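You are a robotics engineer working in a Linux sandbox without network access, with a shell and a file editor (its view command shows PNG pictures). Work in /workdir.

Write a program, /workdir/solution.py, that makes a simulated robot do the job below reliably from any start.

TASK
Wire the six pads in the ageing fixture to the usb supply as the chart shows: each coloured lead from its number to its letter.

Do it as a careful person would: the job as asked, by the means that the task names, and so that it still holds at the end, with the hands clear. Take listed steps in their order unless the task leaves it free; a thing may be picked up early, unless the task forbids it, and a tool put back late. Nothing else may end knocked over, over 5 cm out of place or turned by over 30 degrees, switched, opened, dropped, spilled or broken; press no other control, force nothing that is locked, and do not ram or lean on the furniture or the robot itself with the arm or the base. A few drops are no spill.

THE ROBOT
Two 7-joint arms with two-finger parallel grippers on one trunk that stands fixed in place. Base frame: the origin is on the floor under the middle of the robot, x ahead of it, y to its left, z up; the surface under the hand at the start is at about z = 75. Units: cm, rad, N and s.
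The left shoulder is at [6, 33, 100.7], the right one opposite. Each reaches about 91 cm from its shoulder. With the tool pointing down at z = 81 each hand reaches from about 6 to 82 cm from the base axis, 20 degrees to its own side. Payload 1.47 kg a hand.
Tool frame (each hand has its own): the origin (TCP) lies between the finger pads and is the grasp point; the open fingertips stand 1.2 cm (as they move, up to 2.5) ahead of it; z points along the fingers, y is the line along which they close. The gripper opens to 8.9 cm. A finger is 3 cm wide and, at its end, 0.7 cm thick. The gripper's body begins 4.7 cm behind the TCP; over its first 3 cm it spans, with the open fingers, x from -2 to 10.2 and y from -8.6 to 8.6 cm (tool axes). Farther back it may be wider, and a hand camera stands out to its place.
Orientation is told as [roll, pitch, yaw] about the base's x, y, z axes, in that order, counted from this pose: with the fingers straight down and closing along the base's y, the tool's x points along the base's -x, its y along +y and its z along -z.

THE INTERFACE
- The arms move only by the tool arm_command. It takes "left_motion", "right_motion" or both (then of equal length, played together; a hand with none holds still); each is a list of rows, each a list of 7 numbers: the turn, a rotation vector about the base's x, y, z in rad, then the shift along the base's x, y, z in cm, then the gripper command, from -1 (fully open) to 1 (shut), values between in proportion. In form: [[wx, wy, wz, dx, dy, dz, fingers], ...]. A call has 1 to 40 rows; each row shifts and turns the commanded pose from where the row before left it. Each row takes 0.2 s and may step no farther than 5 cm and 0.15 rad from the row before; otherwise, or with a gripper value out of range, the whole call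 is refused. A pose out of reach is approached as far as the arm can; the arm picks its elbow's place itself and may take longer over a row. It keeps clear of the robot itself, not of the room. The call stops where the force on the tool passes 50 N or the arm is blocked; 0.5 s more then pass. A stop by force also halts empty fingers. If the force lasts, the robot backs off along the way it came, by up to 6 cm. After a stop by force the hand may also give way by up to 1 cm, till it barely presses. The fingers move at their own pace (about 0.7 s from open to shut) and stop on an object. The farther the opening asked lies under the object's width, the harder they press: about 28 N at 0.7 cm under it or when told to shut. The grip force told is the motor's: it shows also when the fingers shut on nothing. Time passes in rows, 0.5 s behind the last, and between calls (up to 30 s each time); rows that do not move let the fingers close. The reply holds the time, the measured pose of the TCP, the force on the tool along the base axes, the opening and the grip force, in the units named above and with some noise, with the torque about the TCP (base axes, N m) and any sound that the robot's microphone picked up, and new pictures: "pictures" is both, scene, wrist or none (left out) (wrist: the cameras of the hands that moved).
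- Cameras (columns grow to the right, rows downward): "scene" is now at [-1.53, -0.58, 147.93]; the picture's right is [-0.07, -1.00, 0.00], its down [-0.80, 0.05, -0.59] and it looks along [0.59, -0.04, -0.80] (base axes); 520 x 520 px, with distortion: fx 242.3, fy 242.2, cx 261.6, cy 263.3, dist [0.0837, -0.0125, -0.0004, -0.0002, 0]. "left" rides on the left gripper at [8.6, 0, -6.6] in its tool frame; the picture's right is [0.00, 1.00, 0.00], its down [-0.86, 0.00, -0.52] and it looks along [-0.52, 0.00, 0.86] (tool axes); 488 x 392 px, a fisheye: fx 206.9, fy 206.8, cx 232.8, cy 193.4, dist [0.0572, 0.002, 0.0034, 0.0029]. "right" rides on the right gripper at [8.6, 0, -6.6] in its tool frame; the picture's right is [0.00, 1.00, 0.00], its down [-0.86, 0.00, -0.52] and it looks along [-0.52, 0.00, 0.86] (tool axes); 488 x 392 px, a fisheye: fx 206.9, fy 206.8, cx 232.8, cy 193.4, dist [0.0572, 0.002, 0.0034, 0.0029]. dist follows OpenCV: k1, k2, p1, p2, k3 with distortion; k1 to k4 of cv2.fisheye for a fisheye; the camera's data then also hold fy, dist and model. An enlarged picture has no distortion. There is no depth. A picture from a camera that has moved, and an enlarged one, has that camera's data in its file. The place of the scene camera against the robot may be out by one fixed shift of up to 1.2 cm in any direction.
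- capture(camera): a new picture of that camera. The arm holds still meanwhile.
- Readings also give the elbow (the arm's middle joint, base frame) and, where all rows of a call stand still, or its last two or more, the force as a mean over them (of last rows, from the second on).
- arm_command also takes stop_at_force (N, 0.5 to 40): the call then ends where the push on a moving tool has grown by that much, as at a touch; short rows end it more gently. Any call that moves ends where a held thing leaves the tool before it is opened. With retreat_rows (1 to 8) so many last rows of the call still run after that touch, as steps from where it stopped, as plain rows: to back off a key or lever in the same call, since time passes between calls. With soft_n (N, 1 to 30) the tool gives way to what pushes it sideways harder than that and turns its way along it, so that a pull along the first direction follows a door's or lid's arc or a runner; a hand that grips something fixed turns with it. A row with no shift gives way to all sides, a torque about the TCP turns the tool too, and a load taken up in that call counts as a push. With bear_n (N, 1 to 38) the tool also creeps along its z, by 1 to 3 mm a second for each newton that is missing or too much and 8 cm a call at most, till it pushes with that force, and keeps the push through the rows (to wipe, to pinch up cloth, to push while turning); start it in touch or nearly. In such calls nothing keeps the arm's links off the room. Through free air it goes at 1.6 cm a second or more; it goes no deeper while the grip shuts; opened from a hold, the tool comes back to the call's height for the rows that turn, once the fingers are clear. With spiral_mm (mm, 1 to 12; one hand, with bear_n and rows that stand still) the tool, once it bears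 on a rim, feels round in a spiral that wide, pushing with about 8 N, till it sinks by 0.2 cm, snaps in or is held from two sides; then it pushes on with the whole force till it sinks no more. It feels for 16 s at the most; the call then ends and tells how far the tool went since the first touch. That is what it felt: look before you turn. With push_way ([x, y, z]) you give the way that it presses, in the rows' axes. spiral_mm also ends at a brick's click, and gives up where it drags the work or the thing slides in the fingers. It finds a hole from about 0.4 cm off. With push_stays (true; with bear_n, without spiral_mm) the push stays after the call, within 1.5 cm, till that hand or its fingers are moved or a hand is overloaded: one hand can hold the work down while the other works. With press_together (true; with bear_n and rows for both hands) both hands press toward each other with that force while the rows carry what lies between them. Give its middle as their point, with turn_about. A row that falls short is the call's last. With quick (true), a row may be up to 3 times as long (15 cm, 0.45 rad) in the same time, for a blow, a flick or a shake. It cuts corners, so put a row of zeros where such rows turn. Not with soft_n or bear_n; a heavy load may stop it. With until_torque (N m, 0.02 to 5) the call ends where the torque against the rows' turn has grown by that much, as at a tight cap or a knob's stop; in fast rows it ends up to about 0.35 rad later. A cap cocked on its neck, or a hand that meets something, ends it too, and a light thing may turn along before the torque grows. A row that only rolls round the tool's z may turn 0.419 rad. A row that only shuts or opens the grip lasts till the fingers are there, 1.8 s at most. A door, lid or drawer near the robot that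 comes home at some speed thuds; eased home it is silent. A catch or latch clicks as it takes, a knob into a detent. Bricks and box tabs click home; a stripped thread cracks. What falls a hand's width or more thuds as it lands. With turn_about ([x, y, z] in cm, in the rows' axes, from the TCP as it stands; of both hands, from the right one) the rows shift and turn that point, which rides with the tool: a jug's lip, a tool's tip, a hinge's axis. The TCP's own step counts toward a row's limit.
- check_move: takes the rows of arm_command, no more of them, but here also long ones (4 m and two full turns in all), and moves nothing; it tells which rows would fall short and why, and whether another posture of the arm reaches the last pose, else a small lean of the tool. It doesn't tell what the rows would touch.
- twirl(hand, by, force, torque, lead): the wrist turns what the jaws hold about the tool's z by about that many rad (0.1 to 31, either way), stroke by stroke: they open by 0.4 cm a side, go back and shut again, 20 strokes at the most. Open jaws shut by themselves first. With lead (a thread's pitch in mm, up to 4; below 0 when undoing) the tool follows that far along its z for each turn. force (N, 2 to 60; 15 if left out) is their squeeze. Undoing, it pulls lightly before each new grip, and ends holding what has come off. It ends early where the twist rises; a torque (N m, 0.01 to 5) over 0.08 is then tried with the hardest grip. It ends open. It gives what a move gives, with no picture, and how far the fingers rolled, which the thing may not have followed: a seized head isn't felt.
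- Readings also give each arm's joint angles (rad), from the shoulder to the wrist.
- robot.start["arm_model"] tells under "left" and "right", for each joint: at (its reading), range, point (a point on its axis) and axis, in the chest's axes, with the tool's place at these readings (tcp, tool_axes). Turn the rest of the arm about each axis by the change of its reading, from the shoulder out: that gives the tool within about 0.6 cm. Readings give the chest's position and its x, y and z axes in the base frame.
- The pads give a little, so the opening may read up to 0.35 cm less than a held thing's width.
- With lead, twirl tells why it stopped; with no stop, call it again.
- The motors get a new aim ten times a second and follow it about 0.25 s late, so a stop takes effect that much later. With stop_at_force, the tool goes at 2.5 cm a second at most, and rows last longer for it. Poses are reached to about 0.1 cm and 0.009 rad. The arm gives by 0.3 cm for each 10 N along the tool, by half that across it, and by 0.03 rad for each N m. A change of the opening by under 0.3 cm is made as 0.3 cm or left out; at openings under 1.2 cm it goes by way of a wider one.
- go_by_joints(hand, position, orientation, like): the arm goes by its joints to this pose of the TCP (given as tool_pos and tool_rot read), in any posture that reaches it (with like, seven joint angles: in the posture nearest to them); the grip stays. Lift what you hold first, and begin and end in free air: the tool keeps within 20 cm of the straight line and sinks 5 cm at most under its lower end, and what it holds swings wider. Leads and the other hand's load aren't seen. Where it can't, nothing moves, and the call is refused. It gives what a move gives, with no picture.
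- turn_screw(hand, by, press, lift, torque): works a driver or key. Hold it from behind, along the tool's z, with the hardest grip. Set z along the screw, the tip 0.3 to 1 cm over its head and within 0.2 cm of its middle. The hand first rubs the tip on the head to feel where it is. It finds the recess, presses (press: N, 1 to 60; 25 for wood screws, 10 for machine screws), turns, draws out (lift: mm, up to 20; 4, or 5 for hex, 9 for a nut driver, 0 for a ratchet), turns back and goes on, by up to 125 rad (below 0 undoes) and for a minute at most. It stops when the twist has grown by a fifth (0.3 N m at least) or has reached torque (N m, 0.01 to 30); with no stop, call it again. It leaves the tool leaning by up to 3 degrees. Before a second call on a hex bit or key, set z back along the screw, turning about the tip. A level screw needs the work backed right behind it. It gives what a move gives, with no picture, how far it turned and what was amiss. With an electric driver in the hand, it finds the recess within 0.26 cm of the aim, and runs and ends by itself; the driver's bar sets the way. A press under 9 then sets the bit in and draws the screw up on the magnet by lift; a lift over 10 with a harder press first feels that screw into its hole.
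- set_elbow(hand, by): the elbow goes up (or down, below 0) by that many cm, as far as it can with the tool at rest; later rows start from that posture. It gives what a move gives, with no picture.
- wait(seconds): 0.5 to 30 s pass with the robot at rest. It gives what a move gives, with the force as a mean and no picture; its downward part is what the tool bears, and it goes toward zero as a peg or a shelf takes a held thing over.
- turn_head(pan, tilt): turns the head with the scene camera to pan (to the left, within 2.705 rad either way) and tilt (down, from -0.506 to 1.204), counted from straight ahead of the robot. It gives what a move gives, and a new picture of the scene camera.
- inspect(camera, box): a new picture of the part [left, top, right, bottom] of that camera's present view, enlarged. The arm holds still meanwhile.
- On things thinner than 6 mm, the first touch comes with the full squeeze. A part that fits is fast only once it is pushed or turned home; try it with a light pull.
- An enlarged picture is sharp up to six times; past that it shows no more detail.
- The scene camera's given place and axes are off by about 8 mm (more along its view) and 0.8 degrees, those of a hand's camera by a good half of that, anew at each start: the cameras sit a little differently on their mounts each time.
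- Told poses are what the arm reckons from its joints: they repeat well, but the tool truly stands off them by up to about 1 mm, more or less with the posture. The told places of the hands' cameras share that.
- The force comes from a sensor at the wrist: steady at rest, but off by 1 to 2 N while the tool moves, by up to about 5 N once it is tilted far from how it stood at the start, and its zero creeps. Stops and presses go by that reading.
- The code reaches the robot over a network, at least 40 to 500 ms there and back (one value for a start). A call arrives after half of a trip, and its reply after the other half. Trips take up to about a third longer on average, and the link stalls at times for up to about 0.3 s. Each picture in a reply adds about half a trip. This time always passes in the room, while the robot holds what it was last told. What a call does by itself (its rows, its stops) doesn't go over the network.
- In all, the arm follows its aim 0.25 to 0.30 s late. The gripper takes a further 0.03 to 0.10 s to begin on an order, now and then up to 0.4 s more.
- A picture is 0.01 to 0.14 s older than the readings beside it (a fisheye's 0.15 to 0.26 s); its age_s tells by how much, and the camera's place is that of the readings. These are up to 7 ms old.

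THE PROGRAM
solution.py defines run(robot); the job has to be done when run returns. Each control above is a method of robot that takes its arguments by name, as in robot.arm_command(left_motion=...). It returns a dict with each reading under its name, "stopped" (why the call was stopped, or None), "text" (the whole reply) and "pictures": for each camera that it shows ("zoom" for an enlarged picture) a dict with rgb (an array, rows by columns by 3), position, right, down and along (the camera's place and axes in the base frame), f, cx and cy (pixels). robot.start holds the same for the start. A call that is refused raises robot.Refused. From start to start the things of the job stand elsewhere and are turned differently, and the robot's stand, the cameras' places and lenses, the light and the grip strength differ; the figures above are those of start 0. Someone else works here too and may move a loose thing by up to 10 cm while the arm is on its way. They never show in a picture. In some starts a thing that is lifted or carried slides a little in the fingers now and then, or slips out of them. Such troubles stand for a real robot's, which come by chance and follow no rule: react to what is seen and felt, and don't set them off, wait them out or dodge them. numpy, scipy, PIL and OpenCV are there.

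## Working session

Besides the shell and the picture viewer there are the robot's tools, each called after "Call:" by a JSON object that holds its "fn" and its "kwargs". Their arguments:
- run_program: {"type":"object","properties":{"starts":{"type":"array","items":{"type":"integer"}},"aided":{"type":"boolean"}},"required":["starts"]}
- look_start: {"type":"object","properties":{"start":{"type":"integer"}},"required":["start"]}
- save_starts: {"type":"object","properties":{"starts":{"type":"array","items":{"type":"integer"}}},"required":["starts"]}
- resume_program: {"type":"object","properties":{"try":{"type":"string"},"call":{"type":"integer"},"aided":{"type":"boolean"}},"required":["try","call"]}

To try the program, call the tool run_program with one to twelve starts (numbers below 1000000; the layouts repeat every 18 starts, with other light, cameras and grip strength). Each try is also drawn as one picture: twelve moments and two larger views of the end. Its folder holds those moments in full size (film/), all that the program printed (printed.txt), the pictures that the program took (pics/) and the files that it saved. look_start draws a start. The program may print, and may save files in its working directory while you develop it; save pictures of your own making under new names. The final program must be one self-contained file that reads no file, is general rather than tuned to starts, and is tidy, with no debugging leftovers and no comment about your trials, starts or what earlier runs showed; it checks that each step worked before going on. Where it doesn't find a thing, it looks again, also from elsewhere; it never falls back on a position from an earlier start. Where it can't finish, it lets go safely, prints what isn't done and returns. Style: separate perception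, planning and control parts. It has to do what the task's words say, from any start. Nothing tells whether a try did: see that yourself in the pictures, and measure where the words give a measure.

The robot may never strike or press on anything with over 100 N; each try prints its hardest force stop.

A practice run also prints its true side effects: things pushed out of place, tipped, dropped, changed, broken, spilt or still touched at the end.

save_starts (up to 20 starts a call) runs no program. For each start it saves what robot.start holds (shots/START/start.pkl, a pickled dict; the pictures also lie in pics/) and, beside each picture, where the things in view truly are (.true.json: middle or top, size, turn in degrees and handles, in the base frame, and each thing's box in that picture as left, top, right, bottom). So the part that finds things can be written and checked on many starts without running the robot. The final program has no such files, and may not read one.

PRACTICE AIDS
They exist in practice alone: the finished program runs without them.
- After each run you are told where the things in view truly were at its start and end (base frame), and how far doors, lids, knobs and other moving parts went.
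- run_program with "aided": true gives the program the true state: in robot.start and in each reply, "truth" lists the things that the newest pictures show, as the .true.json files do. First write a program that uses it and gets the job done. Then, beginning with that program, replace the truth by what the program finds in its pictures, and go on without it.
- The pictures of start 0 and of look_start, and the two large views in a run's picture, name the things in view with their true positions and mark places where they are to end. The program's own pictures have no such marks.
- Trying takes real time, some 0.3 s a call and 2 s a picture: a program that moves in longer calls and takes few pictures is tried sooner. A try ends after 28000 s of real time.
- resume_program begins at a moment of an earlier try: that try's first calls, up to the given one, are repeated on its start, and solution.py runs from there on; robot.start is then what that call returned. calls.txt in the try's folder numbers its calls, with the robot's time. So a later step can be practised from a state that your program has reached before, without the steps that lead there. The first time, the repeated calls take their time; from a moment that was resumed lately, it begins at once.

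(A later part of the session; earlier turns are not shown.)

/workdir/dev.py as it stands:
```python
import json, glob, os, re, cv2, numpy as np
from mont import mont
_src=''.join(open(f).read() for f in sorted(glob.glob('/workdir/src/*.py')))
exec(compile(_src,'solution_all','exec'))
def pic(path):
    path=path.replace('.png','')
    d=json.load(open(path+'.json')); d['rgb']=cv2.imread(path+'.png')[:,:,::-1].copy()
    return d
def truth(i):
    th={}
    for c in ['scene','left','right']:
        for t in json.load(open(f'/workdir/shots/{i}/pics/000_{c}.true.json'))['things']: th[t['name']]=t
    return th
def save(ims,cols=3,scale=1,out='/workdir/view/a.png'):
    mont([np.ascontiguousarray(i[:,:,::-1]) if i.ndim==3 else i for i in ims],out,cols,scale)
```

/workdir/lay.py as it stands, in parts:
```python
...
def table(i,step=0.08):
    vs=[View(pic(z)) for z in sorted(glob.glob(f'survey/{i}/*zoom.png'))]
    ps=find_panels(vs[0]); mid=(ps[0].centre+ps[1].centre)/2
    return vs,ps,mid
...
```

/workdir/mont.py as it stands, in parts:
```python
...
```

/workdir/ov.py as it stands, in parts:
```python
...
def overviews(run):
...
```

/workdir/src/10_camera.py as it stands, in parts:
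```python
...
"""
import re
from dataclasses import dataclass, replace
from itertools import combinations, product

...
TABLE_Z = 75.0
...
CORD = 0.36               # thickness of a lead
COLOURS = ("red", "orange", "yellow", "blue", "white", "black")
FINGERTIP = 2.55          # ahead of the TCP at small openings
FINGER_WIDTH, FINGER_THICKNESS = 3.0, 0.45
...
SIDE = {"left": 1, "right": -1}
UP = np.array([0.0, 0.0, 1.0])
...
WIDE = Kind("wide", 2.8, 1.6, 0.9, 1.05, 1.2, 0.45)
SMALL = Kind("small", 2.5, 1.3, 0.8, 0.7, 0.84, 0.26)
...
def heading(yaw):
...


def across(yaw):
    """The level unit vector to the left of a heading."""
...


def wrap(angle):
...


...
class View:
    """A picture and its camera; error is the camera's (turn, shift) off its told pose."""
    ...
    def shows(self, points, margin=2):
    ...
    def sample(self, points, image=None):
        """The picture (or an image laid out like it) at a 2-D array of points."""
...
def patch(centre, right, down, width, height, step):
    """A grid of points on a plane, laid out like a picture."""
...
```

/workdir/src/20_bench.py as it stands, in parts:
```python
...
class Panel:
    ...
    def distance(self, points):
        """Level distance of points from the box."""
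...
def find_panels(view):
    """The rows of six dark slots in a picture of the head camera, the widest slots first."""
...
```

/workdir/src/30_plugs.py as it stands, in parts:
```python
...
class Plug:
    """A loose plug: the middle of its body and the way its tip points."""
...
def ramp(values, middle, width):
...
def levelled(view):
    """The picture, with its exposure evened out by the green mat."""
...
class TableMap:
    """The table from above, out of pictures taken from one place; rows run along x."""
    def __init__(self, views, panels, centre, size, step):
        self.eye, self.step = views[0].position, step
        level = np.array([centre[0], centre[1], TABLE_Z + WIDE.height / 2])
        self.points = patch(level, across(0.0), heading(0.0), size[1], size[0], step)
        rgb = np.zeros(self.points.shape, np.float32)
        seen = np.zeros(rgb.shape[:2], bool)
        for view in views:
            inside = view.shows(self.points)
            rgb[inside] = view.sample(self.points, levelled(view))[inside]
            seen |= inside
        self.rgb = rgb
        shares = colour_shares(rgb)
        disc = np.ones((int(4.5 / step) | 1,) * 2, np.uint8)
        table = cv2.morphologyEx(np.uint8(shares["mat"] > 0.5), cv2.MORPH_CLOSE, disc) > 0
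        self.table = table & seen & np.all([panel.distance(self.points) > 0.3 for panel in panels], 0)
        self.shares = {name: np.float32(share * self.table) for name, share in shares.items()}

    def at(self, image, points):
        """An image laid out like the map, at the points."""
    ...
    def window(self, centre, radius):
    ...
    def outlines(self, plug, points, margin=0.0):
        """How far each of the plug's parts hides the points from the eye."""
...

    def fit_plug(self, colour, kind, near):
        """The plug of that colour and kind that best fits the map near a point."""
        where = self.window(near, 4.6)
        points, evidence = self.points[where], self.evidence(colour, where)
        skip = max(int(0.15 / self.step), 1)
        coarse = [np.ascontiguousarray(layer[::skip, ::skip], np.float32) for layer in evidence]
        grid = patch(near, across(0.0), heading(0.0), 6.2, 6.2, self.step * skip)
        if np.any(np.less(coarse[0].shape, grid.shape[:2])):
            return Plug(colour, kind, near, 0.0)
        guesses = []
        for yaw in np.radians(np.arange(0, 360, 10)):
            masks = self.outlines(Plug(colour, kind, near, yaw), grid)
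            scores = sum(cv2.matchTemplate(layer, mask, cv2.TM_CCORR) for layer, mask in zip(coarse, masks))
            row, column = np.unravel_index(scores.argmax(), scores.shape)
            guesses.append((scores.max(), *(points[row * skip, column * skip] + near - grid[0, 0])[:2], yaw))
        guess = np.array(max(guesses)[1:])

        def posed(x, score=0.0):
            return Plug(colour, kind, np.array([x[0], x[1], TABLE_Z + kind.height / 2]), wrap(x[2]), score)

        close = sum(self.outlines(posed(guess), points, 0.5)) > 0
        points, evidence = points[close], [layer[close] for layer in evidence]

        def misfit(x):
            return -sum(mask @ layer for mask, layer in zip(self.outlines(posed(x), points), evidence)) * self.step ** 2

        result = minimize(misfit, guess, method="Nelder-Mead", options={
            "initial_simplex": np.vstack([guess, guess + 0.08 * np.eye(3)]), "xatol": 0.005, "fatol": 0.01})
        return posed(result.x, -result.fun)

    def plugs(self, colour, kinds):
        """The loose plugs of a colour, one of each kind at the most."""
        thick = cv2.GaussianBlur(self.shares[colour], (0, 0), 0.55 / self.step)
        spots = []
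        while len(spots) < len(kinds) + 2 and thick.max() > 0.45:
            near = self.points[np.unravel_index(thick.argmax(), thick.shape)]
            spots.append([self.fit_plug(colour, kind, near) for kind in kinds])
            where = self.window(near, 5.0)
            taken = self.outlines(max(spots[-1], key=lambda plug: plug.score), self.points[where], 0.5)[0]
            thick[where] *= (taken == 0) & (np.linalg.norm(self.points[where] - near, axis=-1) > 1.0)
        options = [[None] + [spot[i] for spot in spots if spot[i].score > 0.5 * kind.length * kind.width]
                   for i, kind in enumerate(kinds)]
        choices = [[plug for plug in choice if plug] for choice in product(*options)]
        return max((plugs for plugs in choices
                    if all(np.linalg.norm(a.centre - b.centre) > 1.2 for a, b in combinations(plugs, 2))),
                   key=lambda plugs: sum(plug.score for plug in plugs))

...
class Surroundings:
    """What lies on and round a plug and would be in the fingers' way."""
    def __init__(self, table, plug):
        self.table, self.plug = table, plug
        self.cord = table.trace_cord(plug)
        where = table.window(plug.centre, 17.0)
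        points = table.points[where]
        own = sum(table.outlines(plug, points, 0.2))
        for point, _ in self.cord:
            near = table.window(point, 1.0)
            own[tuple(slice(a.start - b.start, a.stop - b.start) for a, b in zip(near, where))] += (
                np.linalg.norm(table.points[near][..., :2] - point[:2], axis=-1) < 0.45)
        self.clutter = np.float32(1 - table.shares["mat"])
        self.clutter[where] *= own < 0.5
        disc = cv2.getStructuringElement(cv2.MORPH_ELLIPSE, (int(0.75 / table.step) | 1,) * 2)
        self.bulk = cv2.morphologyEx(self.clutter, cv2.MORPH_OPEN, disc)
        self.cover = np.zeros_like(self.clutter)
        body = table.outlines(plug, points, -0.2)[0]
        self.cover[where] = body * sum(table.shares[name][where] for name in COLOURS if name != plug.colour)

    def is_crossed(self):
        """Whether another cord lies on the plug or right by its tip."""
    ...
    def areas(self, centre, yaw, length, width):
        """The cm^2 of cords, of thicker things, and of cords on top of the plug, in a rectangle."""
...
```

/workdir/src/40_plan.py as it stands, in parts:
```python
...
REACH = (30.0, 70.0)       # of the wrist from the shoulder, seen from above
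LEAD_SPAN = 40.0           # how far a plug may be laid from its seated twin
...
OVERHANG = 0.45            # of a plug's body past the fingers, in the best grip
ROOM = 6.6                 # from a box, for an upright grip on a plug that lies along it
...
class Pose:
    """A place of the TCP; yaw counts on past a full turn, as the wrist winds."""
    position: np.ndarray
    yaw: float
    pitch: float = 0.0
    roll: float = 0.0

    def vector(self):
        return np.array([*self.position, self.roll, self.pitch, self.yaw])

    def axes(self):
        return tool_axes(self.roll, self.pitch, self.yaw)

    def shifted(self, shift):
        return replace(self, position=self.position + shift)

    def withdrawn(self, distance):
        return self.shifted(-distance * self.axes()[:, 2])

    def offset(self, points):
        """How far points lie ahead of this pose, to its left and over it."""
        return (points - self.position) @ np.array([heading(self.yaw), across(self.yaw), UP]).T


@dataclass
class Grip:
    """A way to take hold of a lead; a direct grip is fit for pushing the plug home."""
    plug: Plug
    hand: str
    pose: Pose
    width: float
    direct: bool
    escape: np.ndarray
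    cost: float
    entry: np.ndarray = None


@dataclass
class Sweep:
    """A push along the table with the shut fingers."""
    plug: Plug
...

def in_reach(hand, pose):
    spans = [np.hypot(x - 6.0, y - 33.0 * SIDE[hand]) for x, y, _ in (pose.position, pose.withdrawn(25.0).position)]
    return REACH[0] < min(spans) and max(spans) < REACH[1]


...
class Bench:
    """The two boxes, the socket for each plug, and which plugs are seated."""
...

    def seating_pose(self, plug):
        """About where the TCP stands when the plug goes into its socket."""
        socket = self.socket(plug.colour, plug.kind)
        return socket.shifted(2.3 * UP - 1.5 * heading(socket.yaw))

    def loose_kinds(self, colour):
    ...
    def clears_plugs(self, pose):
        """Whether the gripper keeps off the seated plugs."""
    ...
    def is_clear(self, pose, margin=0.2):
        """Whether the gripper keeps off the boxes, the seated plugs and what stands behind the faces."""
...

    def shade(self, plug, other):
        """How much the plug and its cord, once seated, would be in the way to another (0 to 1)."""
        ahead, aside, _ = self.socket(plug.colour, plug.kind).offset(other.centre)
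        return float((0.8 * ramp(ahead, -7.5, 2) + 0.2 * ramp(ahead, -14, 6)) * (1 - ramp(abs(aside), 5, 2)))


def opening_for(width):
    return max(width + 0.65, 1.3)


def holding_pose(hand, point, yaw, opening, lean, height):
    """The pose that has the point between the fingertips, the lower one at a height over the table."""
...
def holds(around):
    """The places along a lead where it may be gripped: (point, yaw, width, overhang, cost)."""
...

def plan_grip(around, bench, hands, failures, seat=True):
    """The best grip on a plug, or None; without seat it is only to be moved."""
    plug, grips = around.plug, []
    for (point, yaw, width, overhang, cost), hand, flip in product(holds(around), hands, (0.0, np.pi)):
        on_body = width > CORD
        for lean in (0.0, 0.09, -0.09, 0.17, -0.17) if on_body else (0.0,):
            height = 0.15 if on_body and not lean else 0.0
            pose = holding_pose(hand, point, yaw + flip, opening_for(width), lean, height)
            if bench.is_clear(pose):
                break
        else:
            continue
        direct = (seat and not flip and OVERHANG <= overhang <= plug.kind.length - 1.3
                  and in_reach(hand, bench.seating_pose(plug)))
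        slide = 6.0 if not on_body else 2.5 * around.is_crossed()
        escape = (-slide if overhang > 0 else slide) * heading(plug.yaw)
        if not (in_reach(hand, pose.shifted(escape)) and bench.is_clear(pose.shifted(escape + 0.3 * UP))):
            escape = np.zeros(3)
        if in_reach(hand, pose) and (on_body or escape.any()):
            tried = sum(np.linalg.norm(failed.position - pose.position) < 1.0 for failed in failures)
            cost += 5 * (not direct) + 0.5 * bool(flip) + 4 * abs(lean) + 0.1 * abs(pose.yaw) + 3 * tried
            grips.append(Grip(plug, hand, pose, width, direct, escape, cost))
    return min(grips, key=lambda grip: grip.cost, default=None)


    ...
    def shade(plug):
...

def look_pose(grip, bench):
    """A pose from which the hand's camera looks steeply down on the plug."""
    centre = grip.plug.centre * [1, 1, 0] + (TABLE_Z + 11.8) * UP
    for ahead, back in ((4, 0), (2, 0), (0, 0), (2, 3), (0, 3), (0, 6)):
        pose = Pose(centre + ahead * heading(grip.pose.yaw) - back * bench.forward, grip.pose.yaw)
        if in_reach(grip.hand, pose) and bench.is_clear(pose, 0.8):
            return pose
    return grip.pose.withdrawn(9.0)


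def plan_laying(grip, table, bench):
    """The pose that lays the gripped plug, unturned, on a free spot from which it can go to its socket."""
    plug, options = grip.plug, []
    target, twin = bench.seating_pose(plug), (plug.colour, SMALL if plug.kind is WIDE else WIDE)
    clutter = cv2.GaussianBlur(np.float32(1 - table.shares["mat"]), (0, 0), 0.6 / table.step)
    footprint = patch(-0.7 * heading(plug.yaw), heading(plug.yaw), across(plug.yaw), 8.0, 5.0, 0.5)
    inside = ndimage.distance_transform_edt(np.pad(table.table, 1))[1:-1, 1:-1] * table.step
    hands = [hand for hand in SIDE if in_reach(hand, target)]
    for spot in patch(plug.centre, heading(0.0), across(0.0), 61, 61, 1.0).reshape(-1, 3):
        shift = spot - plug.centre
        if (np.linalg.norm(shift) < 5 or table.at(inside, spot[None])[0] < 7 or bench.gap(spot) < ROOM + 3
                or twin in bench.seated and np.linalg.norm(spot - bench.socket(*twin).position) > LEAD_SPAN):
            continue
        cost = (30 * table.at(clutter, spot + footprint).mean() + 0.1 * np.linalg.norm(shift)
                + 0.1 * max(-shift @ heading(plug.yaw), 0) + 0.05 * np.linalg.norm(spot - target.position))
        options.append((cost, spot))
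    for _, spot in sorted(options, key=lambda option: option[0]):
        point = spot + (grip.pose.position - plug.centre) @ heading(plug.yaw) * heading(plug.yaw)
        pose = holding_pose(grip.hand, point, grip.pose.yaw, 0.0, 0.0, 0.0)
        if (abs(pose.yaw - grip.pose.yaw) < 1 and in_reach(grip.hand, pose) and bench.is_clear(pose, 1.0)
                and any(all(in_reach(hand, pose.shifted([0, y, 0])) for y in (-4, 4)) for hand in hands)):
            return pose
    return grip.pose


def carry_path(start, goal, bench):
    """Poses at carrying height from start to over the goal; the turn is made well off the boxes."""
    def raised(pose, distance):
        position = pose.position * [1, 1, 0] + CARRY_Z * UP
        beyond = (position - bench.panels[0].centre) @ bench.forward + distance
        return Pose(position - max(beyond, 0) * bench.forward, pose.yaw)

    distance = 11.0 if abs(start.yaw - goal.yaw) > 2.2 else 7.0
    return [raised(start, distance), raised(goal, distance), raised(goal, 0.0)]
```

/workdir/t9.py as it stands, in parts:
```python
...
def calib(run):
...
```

```bash
cd /workdir && rm -rf src_old && cp -r src src_old && python3 - <<'E'
import re
def sub(path,old,new,count=1):
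    s=open(path).read(); assert old in s,(path,old[:60]); open(path,'w').write(s.replace(old,new,count))
sub('src/10_camera.py','from itertools import combinations, product','from itertools import combinations, permutations, product')
sub('src/10_camera.py','import re\n','import re\nfrom collections import defaultdict\n')
p='src/30_plugs.py'
sub(p,'''    yaw: float
    score: float = 0.0

    def parts(self):
        """Body, tip and sleeve, each as (middle along the plug, length, width, height)."""
        k = self.kind
        return ((0.0, k.length, k.width, k.height),
                ((k.length + k.tip_length) / 2, k.tip_length, k.tip_width, k.tip_height),
                (-k.length / 2 - k.sleeve, 2 * k.sleeve, 1.2 * CORD, 1.2 * CORD))
''','''    yaw: float
    on_edge: bool = False
    score: float = 0.0

    @property
    def end(self):
        return self.colour, self.kind

    @property
    def height(self):
        return self.parts()[0][3]

    @property
    def fit(self):
        """The score for each cm^2 of the body: about 1.3 for a plug in plain view."""
        return self.score / (self.kind.length * self.kind.width)

    def parts(self):
        """Body, tip and sleeve, each as (middle along the plug, length, width, height)."""
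        k, order = self.kind, -1 if self.on_edge else 1
        return ((0.0, k.length, *(k.width, k.height)[::order]),
                ((k.length + k.tip_length) / 2, k.tip_length, *(k.tip_width, k.tip_height)[::order]),
                (-k.length / 2 - k.sleeve, 2 * k.sleeve, 1.2 * CORD, 1.2 * CORD))
''')
sub(p,'''        disc = np.ones((int(4.5 / step) | 1,) * 2, np.uint8)
        table = cv2.morphologyEx(np.uint8(shares["mat"] > 0.5), cv2.MORPH_CLOSE, disc) > 0
        self.table = table & seen & np.all([panel.distance(self.points) > 0.3 for panel in panels], 0)
''','''        span = int(4.5 / step) | 1
        mat = np.pad(np.uint8(shares["mat"] > 0.5), span)
        table = cv2.morphologyEx(mat, cv2.MORPH_CLOSE, np.ones((span, span), np.uint8))[span:-span, span:-span] > 0
        self.table = table & seen & ((self.points - panels[0].centre) @ heading(panels[0].yaw) < -0.3)
''')
sub(p,'''    def fit_plug(self, colour, kind, near):
        """The plug of that colour and kind that best fits the map near a point."""
''','''    def cover(self, plug, colour):
        """The cm^2 of the plug's body on which a cord of that colour lies."""
        where = self.window(plug.centre, 3.0)
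        return (self.outlines(plug, self.points[where], -0.2)[0] * self.shares[colour][where]).sum() * self.step ** 2

    def fit_plug(self, colour, kind, near):
        """The plug of that colour and kind that best fits the map near a point, flat or on its edge."""
        flat = self.fit_shape(Plug(colour, kind, near, 0.0))
        if flat.fit > 1.1:
            return flat
        return max(flat, self.fit_shape(Plug(colour, kind, near, 0.0, True)), key=lambda plug: plug.score)

    def fit_shape(self, model):
        """The model plug, shifted and turned to where it fits the map best."""
        colour, near = model.colour, model.centre
''')
sub(p,'return Plug(colour, kind, near, 0.0)\n        guesses','return model\n        guesses')
sub(p,'self.outlines(Plug(colour, kind, near, yaw), grid)','self.outlines(replace(model, yaw=yaw), grid)')
sub(p,'return Plug(colour, kind, np.array([x[0], x[1], TABLE_Z + kind.height / 2]), wrap(x[2]), score)',
 'centre = np.array([x[0], x[1], TABLE_Z + model.kind.height / 2])\n            return replace(model, centre=centre, yaw=wrap(x[2]), score=score)')
sub(p,'''        while len(spots) < len(kinds) + 2 and thick.max() > 0.45:
            near = self.points[np.unravel_index(thick.argmax(), thick.shape)]
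''','''        while len(spots) < len(kinds) + 4 and thick.max() > 0.4:
            near = self.points[np.unravel_index(thick.argmax(), thick.shape)]
''')
sub(p,'if spot[i].score > 0.5 * kind.length * kind.width]\n                   for i, kind in enumerate(kinds)]','if spot[i].fit > least] for i in range(len(kinds))]')
sub(p,'def plugs(self, colour, kinds):','def plugs(self, colour, kinds, least=0.5):')
sub(p,'''        self.cover = np.zeros_like(self.clutter)
        body = table.outlines(plug, points, -0.2)[0]
        self.cover[where] = body * sum(table.shares[name][where] for name in COLOURS if name != plug.colour)
''','''        self.cover = np.zeros_like(self.clutter)
        body = table.outlines(plug, points, -0.2)[0]
        self.cover[where] = body * sum(table.shares[name][where] for name in COLOURS if name != plug.colour)
        self.clutter += self.cover
''')

p='src/40_plan.py'
sub(p,'''    cost: float
    entry: np.ndarray = None
''','''    cost: float
    landing: Pose = None

    def hover(self):
        """The pose that has the fingertips just over what is to be gripped."""
        return self.pose.withdrawn(self.plug.height if self.width > CORD else 0.6)
''')
sub(p,'''def in_reach(hand, pose):
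    spans = [np.hypot(x - 6.0, y - 33.0 * SIDE[hand]) for x, y, _ in (pose.position, pose.withdrawn(25.0).position)]
    return REACH[0] < min(spans) and max(spans) < REACH[1]
''','''def stretch(hand, position):
    """How far a position is from a hand's shoulder, seen from above."""
    return np.hypot(position[0] - 6.0, position[1] - 33.0 * SIDE[hand])


def in_reach(hand, pose):
    return all(REACH[0] < stretch(hand, part.position) < REACH[1] for part in (pose, pose.withdrawn(25.0)))
''')
sub(p,'''    def seating_pose(self, plug):
        """About where the TCP stands when the plug goes into its socket."""
        socket = self.socket(plug.colour, plug.kind)
        return socket.shifted(2.3 * UP - 1.5 * heading(socket.yaw))
''','''    def hands_for(self, plug):
        """The hands that reach the plug's socket."""
        place = self.socket(*plug.end).position - 1.5 * self.forward
        nearest = min(SIDE, key=lambda hand: stretch(hand, place))
        return [hand for hand in SIDE if hand == nearest or stretch(hand, place) < REACH[1]]
''')
s=open(p).read()
a=s.index('    def shade(self'); b=s.index('def opening_for')
s=s[:a]+'''    def shade(self, end, point):
        """How much a seated plug and the start of its cord would be in the way to a point (0 to 1)."""
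        ahead, aside, _ = self.socket(*end).offset(point)
        return float((0.6 * ramp(ahead, -7, 2) + 0.4 * ramp(ahead, -11, 4)) * (1 - ramp(abs(aside), 3.5, 2)))

    def burial(self, colour, point):
        """How likely a lead is to hang across a point once both its plugs are seated."""
        first, second = (self.socket(colour, kind) for kind in (WIDE, SMALL))
        ahead, aside, _ = first.shifted((second.position - first.position) / 2).offset(point)
        bulge = np.sqrt(max(1 - (2 * aside / np.linalg.norm(second.position - first.position)) ** 2, 0))
        spread = 2 + 3 * bulge
        return (bulge > 0) * 2 / spread * np.exp(-0.5 * ((ahead + 4 + 11 * bulge) / spread) ** 2)


'''+s[b:]
a=s.index('def plan_grip'); b=s.index('def look_pose')
s=s[:a]+'''def repeats(pose, earlier):
    """How many of the earlier poses were at about this place."""
    return sum(np.linalg.norm(other.position - pose.position) < 0.8 for other in earlier if other)


def plan_grip(around, bench, hands, tries, seat=True):
    """The best grip on a plug, or None; without seat it is only to be moved."""
    plug, grips = around.plug, []
    for (point, yaw, width, overhang, cost), hand, flip in product(holds(around), hands, (0.0, np.pi)):
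        on_body = width > CORD
        for lean in (0.0, 0.09, -0.09, 0.17, -0.17) if on_body else (0.0,):
            height = 0.15 if on_body and not lean else 0.0
            pose = holding_pose(hand, point, yaw + flip, opening_for(width), lean, height)
            if bench.is_clear(pose):
                break
        else:
            continue
        direct = (seat and not flip and OVERHANG <= overhang <= plug.kind.length - 1.3
                  and hand in bench.hands_for(plug))
        slide = 6.0 if not on_body else 2.5 * around.is_crossed()
        escape = (-slide if overhang > 0 else slide) * heading(plug.yaw)
        if not (in_reach(hand, pose.shifted(escape)) and bench.is_clear(pose.shifted(escape + 0.3 * UP))):
            escape = np.zeros(3)
        if in_reach(hand, pose) and (on_body or escape.any()):
            cost += (5 * (not direct) + 0.5 * bool(flip) + 4 * abs(lean) + 0.1 * abs(pose.yaw)
                     + 2 * repeats(pose, [earlier.pose for earlier in tries]))
            grips.append(Grip(plug, hand, pose, width, direct, escape, cost))
    return min(grips, key=lambda grip: grip.cost, default=None)


def plan_landing(around, grip, bench, tries):
    """Where the fingers come down shut, if other cords lie so near that open ones might take them in."""
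    def clutter(pose, width):
        tips = pose.withdrawn(-FINGERTIP).position + 0.2 * heading(pose.yaw)
        return around.areas(tips, pose.yaw, FINGER_WIDTH + 0.8, width)[0]

    hover, options = grip.hover(), []
    if clutter(hover, grip.width + 2.4) < 0.15:
        return None
    for radius, turn in ((0.0, 0.0), *product((1.0, 2.0, 3.0, 4.0), np.radians(np.arange(0, 360, 30)))):
        pose = hover.shifted(radius * heading(hover.yaw + turn))
        if not radius or in_reach(grip.hand, pose) and bench.is_clear(pose):
            used = repeats(pose, [earlier.landing for earlier in tries if isinstance(earlier, Grip)])
            options.append((clutter(pose, 1.7) + 0.12 * radius + 0.5 * used, pose))
    return min(options, key=lambda option: option[0])[1]


def plan_sweep(plug, bench, tries):
    """A sweep that brings a plug out from close by a box, or None."""
    sweeps = []
    for back, hand, side in product((0.3, 1.5, 3.0), SIDE, (-1, 1)):
        point = plug.centre * [1, 1, 0] - back * heading(plug.yaw) + TABLE_Z * UP
        gap = bench.gap(point)
        start = max(gap - 2.6, 0.85)
        pose = holding_pose(hand, point + (gap - start) * bench.forward, bench.panels[0].yaw + side * np.pi / 2,
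                            0.0, -0.5 * side, 0.0)
        if in_reach(hand, pose) and bench.clears_plugs(pose):
            cost = 0.3 * back + 0.1 * abs(pose.yaw) + 3 * repeats(pose, [earlier.pose for earlier in tries])
            sweeps.append(Sweep(plug, hand, pose, (start - ROOM + 1.2) * bench.forward, cost))
    return min(sweeps, key=lambda sweep: sweep.cost, default=None)


def plan_order(table, plugs, bench, tries):
    """The loose plugs by lead, in the order that leaves the fewest of them covered."""
    leads = defaultdict(list)
    for plug in plugs:
        leads[plug.colour].append(plug)

    def harm(first, second):
        covered = sum(5 * max(bench.shade(plug.end, other.centre) for plug in leads[first])
                      + 3 * bench.burial(first, other.centre) for other in leads[second])
        return (covered + sum(5 * min(table.cover(plug, second) / 0.3, 1) for plug in leads[first])
                + 0.05 * bench.gap(leads[first][0].centre) + 20 * (len(bench.loose_kinds(second)) < 2)
                + 8 * max(max(len(tries[plug.end]) for plug in leads[first]) - 5, 0))

    harms = {pair: harm(*pair) for pair in permutations(leads, 2)}
    order = min(permutations(leads), key=lambda order: sum(harms[pair] for pair in combinations(order, 2)))
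    return [leads[colour] for colour in order]


def plan_next(table, plugs, bench, tries):
    """The grip or sweep to go for next, or None."""
    def grip_on(plug, seat=True):
        return plan_grip(Surroundings(table, plug), bench, SIDE, tries[plug.end], seat)

    def clearing(action, in_the_way):
        """The action, unless another plug has to be moved out of its way first."""
        for other in plugs:
            if other is not action.plug and in_the_way(other.centre) and len(tries[other.end]) < 3:
                return grip_on(other, False) or action
        return action

    for plug in sorted(plugs, key=lambda plug: bench.gap(plug.centre)):
        if bench.gap(plug.centre) < ROOM and len(tries[plug.end]) < 8:
            grip, sweep = grip_on(plug), plan_sweep(plug, bench, tries[plug.end])
            if sweep and (grip is None or grip.width == CORD):
                return clearing(sweep, lambda point: np.linalg.norm(point - plug.centre - sweep.way) < 4.0)

    def first_cost(grip, lead):
        socket, cost = bench.socket(*grip.plug.end), 0.3 * grip.cost
        for twin in lead:
            if twin is not grip.plug:
                cost += (0.4 * max(np.linalg.norm(twin.centre - socket.position) - 28, 0)
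                         + 1.5 * (bench.gap(twin.centre) < bench.gap(grip.plug.centre))
                         + 8 * bench.shade(grip.plug.end, twin.centre))
        return cost

    for lead in plan_order(table, plugs, bench, tries):
        grips = [grip for grip in map(grip_on, lead) if grip]
        if grips:
            grip = min(grips, key=lambda grip: first_cost(grip, lead))
            return clearing(grip, lambda point: grip.direct and bench.shade(grip.plug.end, point) > 0.75)
    return None


'''+s[b:]
a=s.index('def plan_laying'); b=s.index('def carry_path')
s=s[:a]+'''def plan_laying(grip, table, bench, turn=0.0, lean=0.0):
    """The pose that lays the gripped plug on a free spot from which it can go to its socket."""
    plug, yaw, options = grip.plug, grip.plug.yaw + turn, []
    target, twin = bench.socket(*plug.end), (plug.colour, SMALL if plug.kind is WIDE else WIDE)
    clutter = cv2.GaussianBlur(np.float32(1 - table.shares["mat"]), (0, 0), 0.6 / table.step)
    footprint = patch(-1.2 * heading(yaw), heading(yaw), across(yaw), 9.0, 5.0, 0.5)
    inside = ndimage.distance_transform_edt(np.pad(table.table, 1))[1:-1, 1:-1] * table.step
    for spot in patch(plug.centre, heading(0.0), across(0.0), 61, 61, 1.0).reshape(-1, 3):
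        shift = spot - plug.centre
        if (np.linalg.norm(shift) < 5 or table.at(inside, spot[None])[0] < 7 or bench.gap(spot) < ROOM + 3
                or twin in bench.seated and np.linalg.norm(spot - bench.socket(*twin).position) > LEAD_SPAN):
            continue
        cost = (30 * table.at(clutter, spot + footprint).mean() + 0.15 * np.linalg.norm(shift)
                + 0.1 * max(-shift @ heading(yaw), 0) + 0.03 * np.linalg.norm(spot - target.position))
        options.append((cost, spot))
    for _, spot in sorted(options, key=lambda option: option[0]):
        point = spot + (grip.pose.position - plug.centre) @ heading(plug.yaw) * heading(yaw)
        pose = holding_pose(grip.hand, point, grip.pose.yaw + turn, plug.kind.height, lean, 0.0)
        if (abs(pose.yaw - grip.pose.yaw - turn) < 1 and in_reach(grip.hand, pose) and bench.is_clear(pose, 1.0)
                and any(all(stretch(hand, spot + [0, y, 0]) < REACH[1] for y in (-4, 4))
                        for hand in bench.hands_for(plug))):
            return pose
    return None


'''+s[b:]
open(p,'w').write(s)
E
cat > t7.py <<'E'
from dev import *
import sys,time
exec(open('dbg.py').read())
for i in map(int,sys.argv[1:]):
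    vs=[View(pic(z)) for z in sorted(glob.glob(f'survey/{i}/*zoom.png'))]
    ps=find_panels(vs[0]); mid=(ps[0].centre+ps[1].centre)/2
    m=TableMap(vs,ps,mid-[16,0,0],(40,90),0.08)
    wiring={(c,k):j for k,o in ((WIDE,'red yellow blue white black orange'),(SMALL,'yellow red white blue orange black')) for j,c in enumerate(o.split())}
    b=Bench(ps,wiring); t=time.time()
    plugs=[p for c in COLOURS for p in m.plugs(c,(WIDE,SMALL))]
    out=['%d(%d)'%(len(plugs),sum(p.on_edge for p in plugs))]; tries=defaultdict(list)
    for n in range(20):
        if not plugs: break
        g=plan_next(m,plugs,b,tries)
        if n==0: dt=time.time()-t
        if g is None: out.append('NONE'); break
        out.append('%s%s:%s%s%s'%(g.plug.kind.name[0],g.plug.colour[:3],g.hand[0],'S' if isinstance(g,Sweep) else ('' if g.direct else 'M')+('c' if g.width==CORD else ''),'' if not g.pose.roll or isinstance(g,Sweep) else '*'))
        plugs=[p for p in plugs if p is not g.plug]
        if isinstance(g,Sweep): new=g.plug.centre+b.forward*(b.gap(g.plug.centre)-7)
        elif g.direct: b.seated.add(g.plug.end); new=None
        else:
            q=plan_laying(g,m,b); new=q.position*[1,1,0]+[0,0,75.4]+0.6*heading(g.plug.yaw); out[-1]+='(%.0f,%.0f)'%tuple((new-g.plug.centre)[:2])
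        # erase the plug and its leg from the map
        w=m.window(g.plug.centre,3.5); c=g.plug.colour
        if new is None and not b.loose_kinds(c): w=np.s_[:,:]
        k=cv2.dilate(np.uint8(m.shares[c][w]>0.3),np.ones((5,5),np.uint8))>0
        for name in m.shares: m.shares[name][w][k]=name=='mat'
        if new is not None: plugs.append(replace(g.plug,centre=new))
    print(i,'%.1fs'%dt,' '.join(out))
E
(for i in $(seq 0 17); do echo $i; done | xargs -P 2 -n 1 python3 t7.py | sort -n)
```

```text
0 6.9s 12(0) sblu:r* wblu:rM(-5,2) wblu:l sred:r wred:l sora:r wora:l swhi:r* wwhi:l wbla:r sbla:r syel:r wyel:l
1 5.9s 12(3) wblu:rM(-5,1) sblu:rS sblu:r wblu:l sred:r wred:l sora:r wora:r swhi:r* wwhi:r wbla:r sbla:r syel:r wyel:l
2 5.6s 12(1) wwhi:rM(-5,-4) swhi:rS wblu:lM(-3,4) sblu:rS sblu:r wblu:l sora:r wora:r swhi:r wwhi:r wred:l sred:r syel:r wyel:l wbla:r sbla:r
3 6.5s 12(1) wwhi:rM*(-4,-8) swhi:rS swhi:r wwhi:r sora:r wora:l sred:r wred:l sblu:r* wblu:l syel:l wyel:l wbla:r sbla:r
4 6.4s 12(1) wwhi:rM(-2,-8) swhi:rS sora:r wora:l sblu:r* wblu:l swhi:r* wwhi:r wbla:r sbla:r wred:l sred:r syel:l wyel:l
5 6.2s 12(1) wwhi:rM*(-5,-5) swhi:lS swhi:r wwhi:r sblu:r* wblu:l sred:r wred:l syel:l wyel:l wora:l sora:r wbla:r sbla:r
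6 6.4s 12(2) wwhi:rM(-5,-0) swhi:rS swhi:r wwhi:l sora:r wora:l wblu:l sblu:lM*(-6,2) sblu:l wbla:r sbla:r wred:l sred:r syel:l wyel:l
7 6.3s 12(3) sblu:l* wblu:l sred:r wred:l sora:r wora:l swhi:r* wwhi:r syel:l wyel:l wbla:r sbla:r
8 6.4s 12(2) sora:r wora:l sblu:lM*(-8,-1) wbla:r sbla:r swhi:r* wwhi:l sred:rM*(-8,2) wred:l sred:r sblu:l wblu:l syel:l wyel:l
9 5.4s 12(3) wwhi:rM(-2,-8) swhi:lS swhi:r wwhi:r sora:r wora:l sblu:r* wblu:l wbla:r sbla:r wred:l sred:r syel:l wyel:l
10 7.0s 12(2) sred:r wred:l swhi:lM*(-5,-9) wwhi:l swhi:r wblu:l sblu:lM*(-6,3) sblu:r syel:l wyel:l wora:l sora:r wbla:l sbla:r
11 6.9s 12(1) swhi:r* wwhi:r sora:r wora:l sred:r wred:l sblu:r wblu:l wbla:r sbla:r syel:l wyel:l
12 5.8s 12(1) wwhi:rM(-3,5) swhi:rS wblu:l sblu:lM*(-6,3) sblu:l sred:r wred:l sora:l wora:l swhi:r* wwhi:r syel:l wyel:l wbla:r sbla:r
13 6.9s 12(2) sblu:r* wblu:rM(-11,13) wblu:l swhi:r* wwhi:rM(-5,1) wwhi:l sora:r wora:r wbla:r sbla:r wred:l sred:r syel:r wyel:rM(3,7) wyel:l
14 8.4s 12(2) wwhi:rM(-4,-3) swhi:rS syel:r wyel:l sora:r wora:l sblu:r* wblu:r swhi:r wwhi:r wbla:r sbla:r wred:l sred:r
15 6.3s 12(0) wblu:lM(-4,6) sblu:rS sblu:r wblu:l sred:r wred:l syel:l wyel:l sora:r wora:l wbla:r sbla:r swhi:r* wwhi:r
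16 8.4s 12(2) sblu:r* wblu:rM(-4,13) wblu:l swhi:r* wwhi:l sred:rM*(-6,-7) sred:r wred:rM(-6,2) wred:l syel:r wyel:l sora:r wora:r wbla:r sbla:r
17 6.3s 12(1) wwhi:rM(-5,-0) swhi:rS swhi:r wwhi:r sora:r wora:l wblu:l sblu:lM*(-5,1) sblu:r wbla:r sbla:r sred:r wred:l syel:l wyel:l
```

```bash
cd /workdir && cat > t10.py <<'E'
from dev import *
from t9 import *
ims=[]
for a in sys.argv[1:]:
    run,i=a.split(':'); ps,err=calib(run)
    vs=[View(pic(z),err['scene']) for z in overviews(run)[int(i)]]
    mid=(ps[0].centre+ps[1].centre)/2
    P=patch(np.array([mid[0]-13,mid[1],75.4]),np.array([0,-1.,0]),np.array([-1.,0,0]),75,36,0.15)
    out=np.zeros(P.shape,np.uint8)
    for v in vs:
        m=v.shows(P); out[m]=np.clip(v.sample(P,levelled(v))[m]*255,0,255)
    for g in (0,10,20): out[int((5+g)/0.15),::6]=255
    cv2.putText(out,a[4:],(4,230),0,0.5,(255,255,0),1); ims.append(out)
save(ims,3,1)
E
python3 t10.py 018_start0:6 018_start0:8 018_start0:11 018_start15:5 018_start15:8 018_start15:-1 018_start3:9 018_start3:12 018_start3:-1
```

```text
(no output)
```

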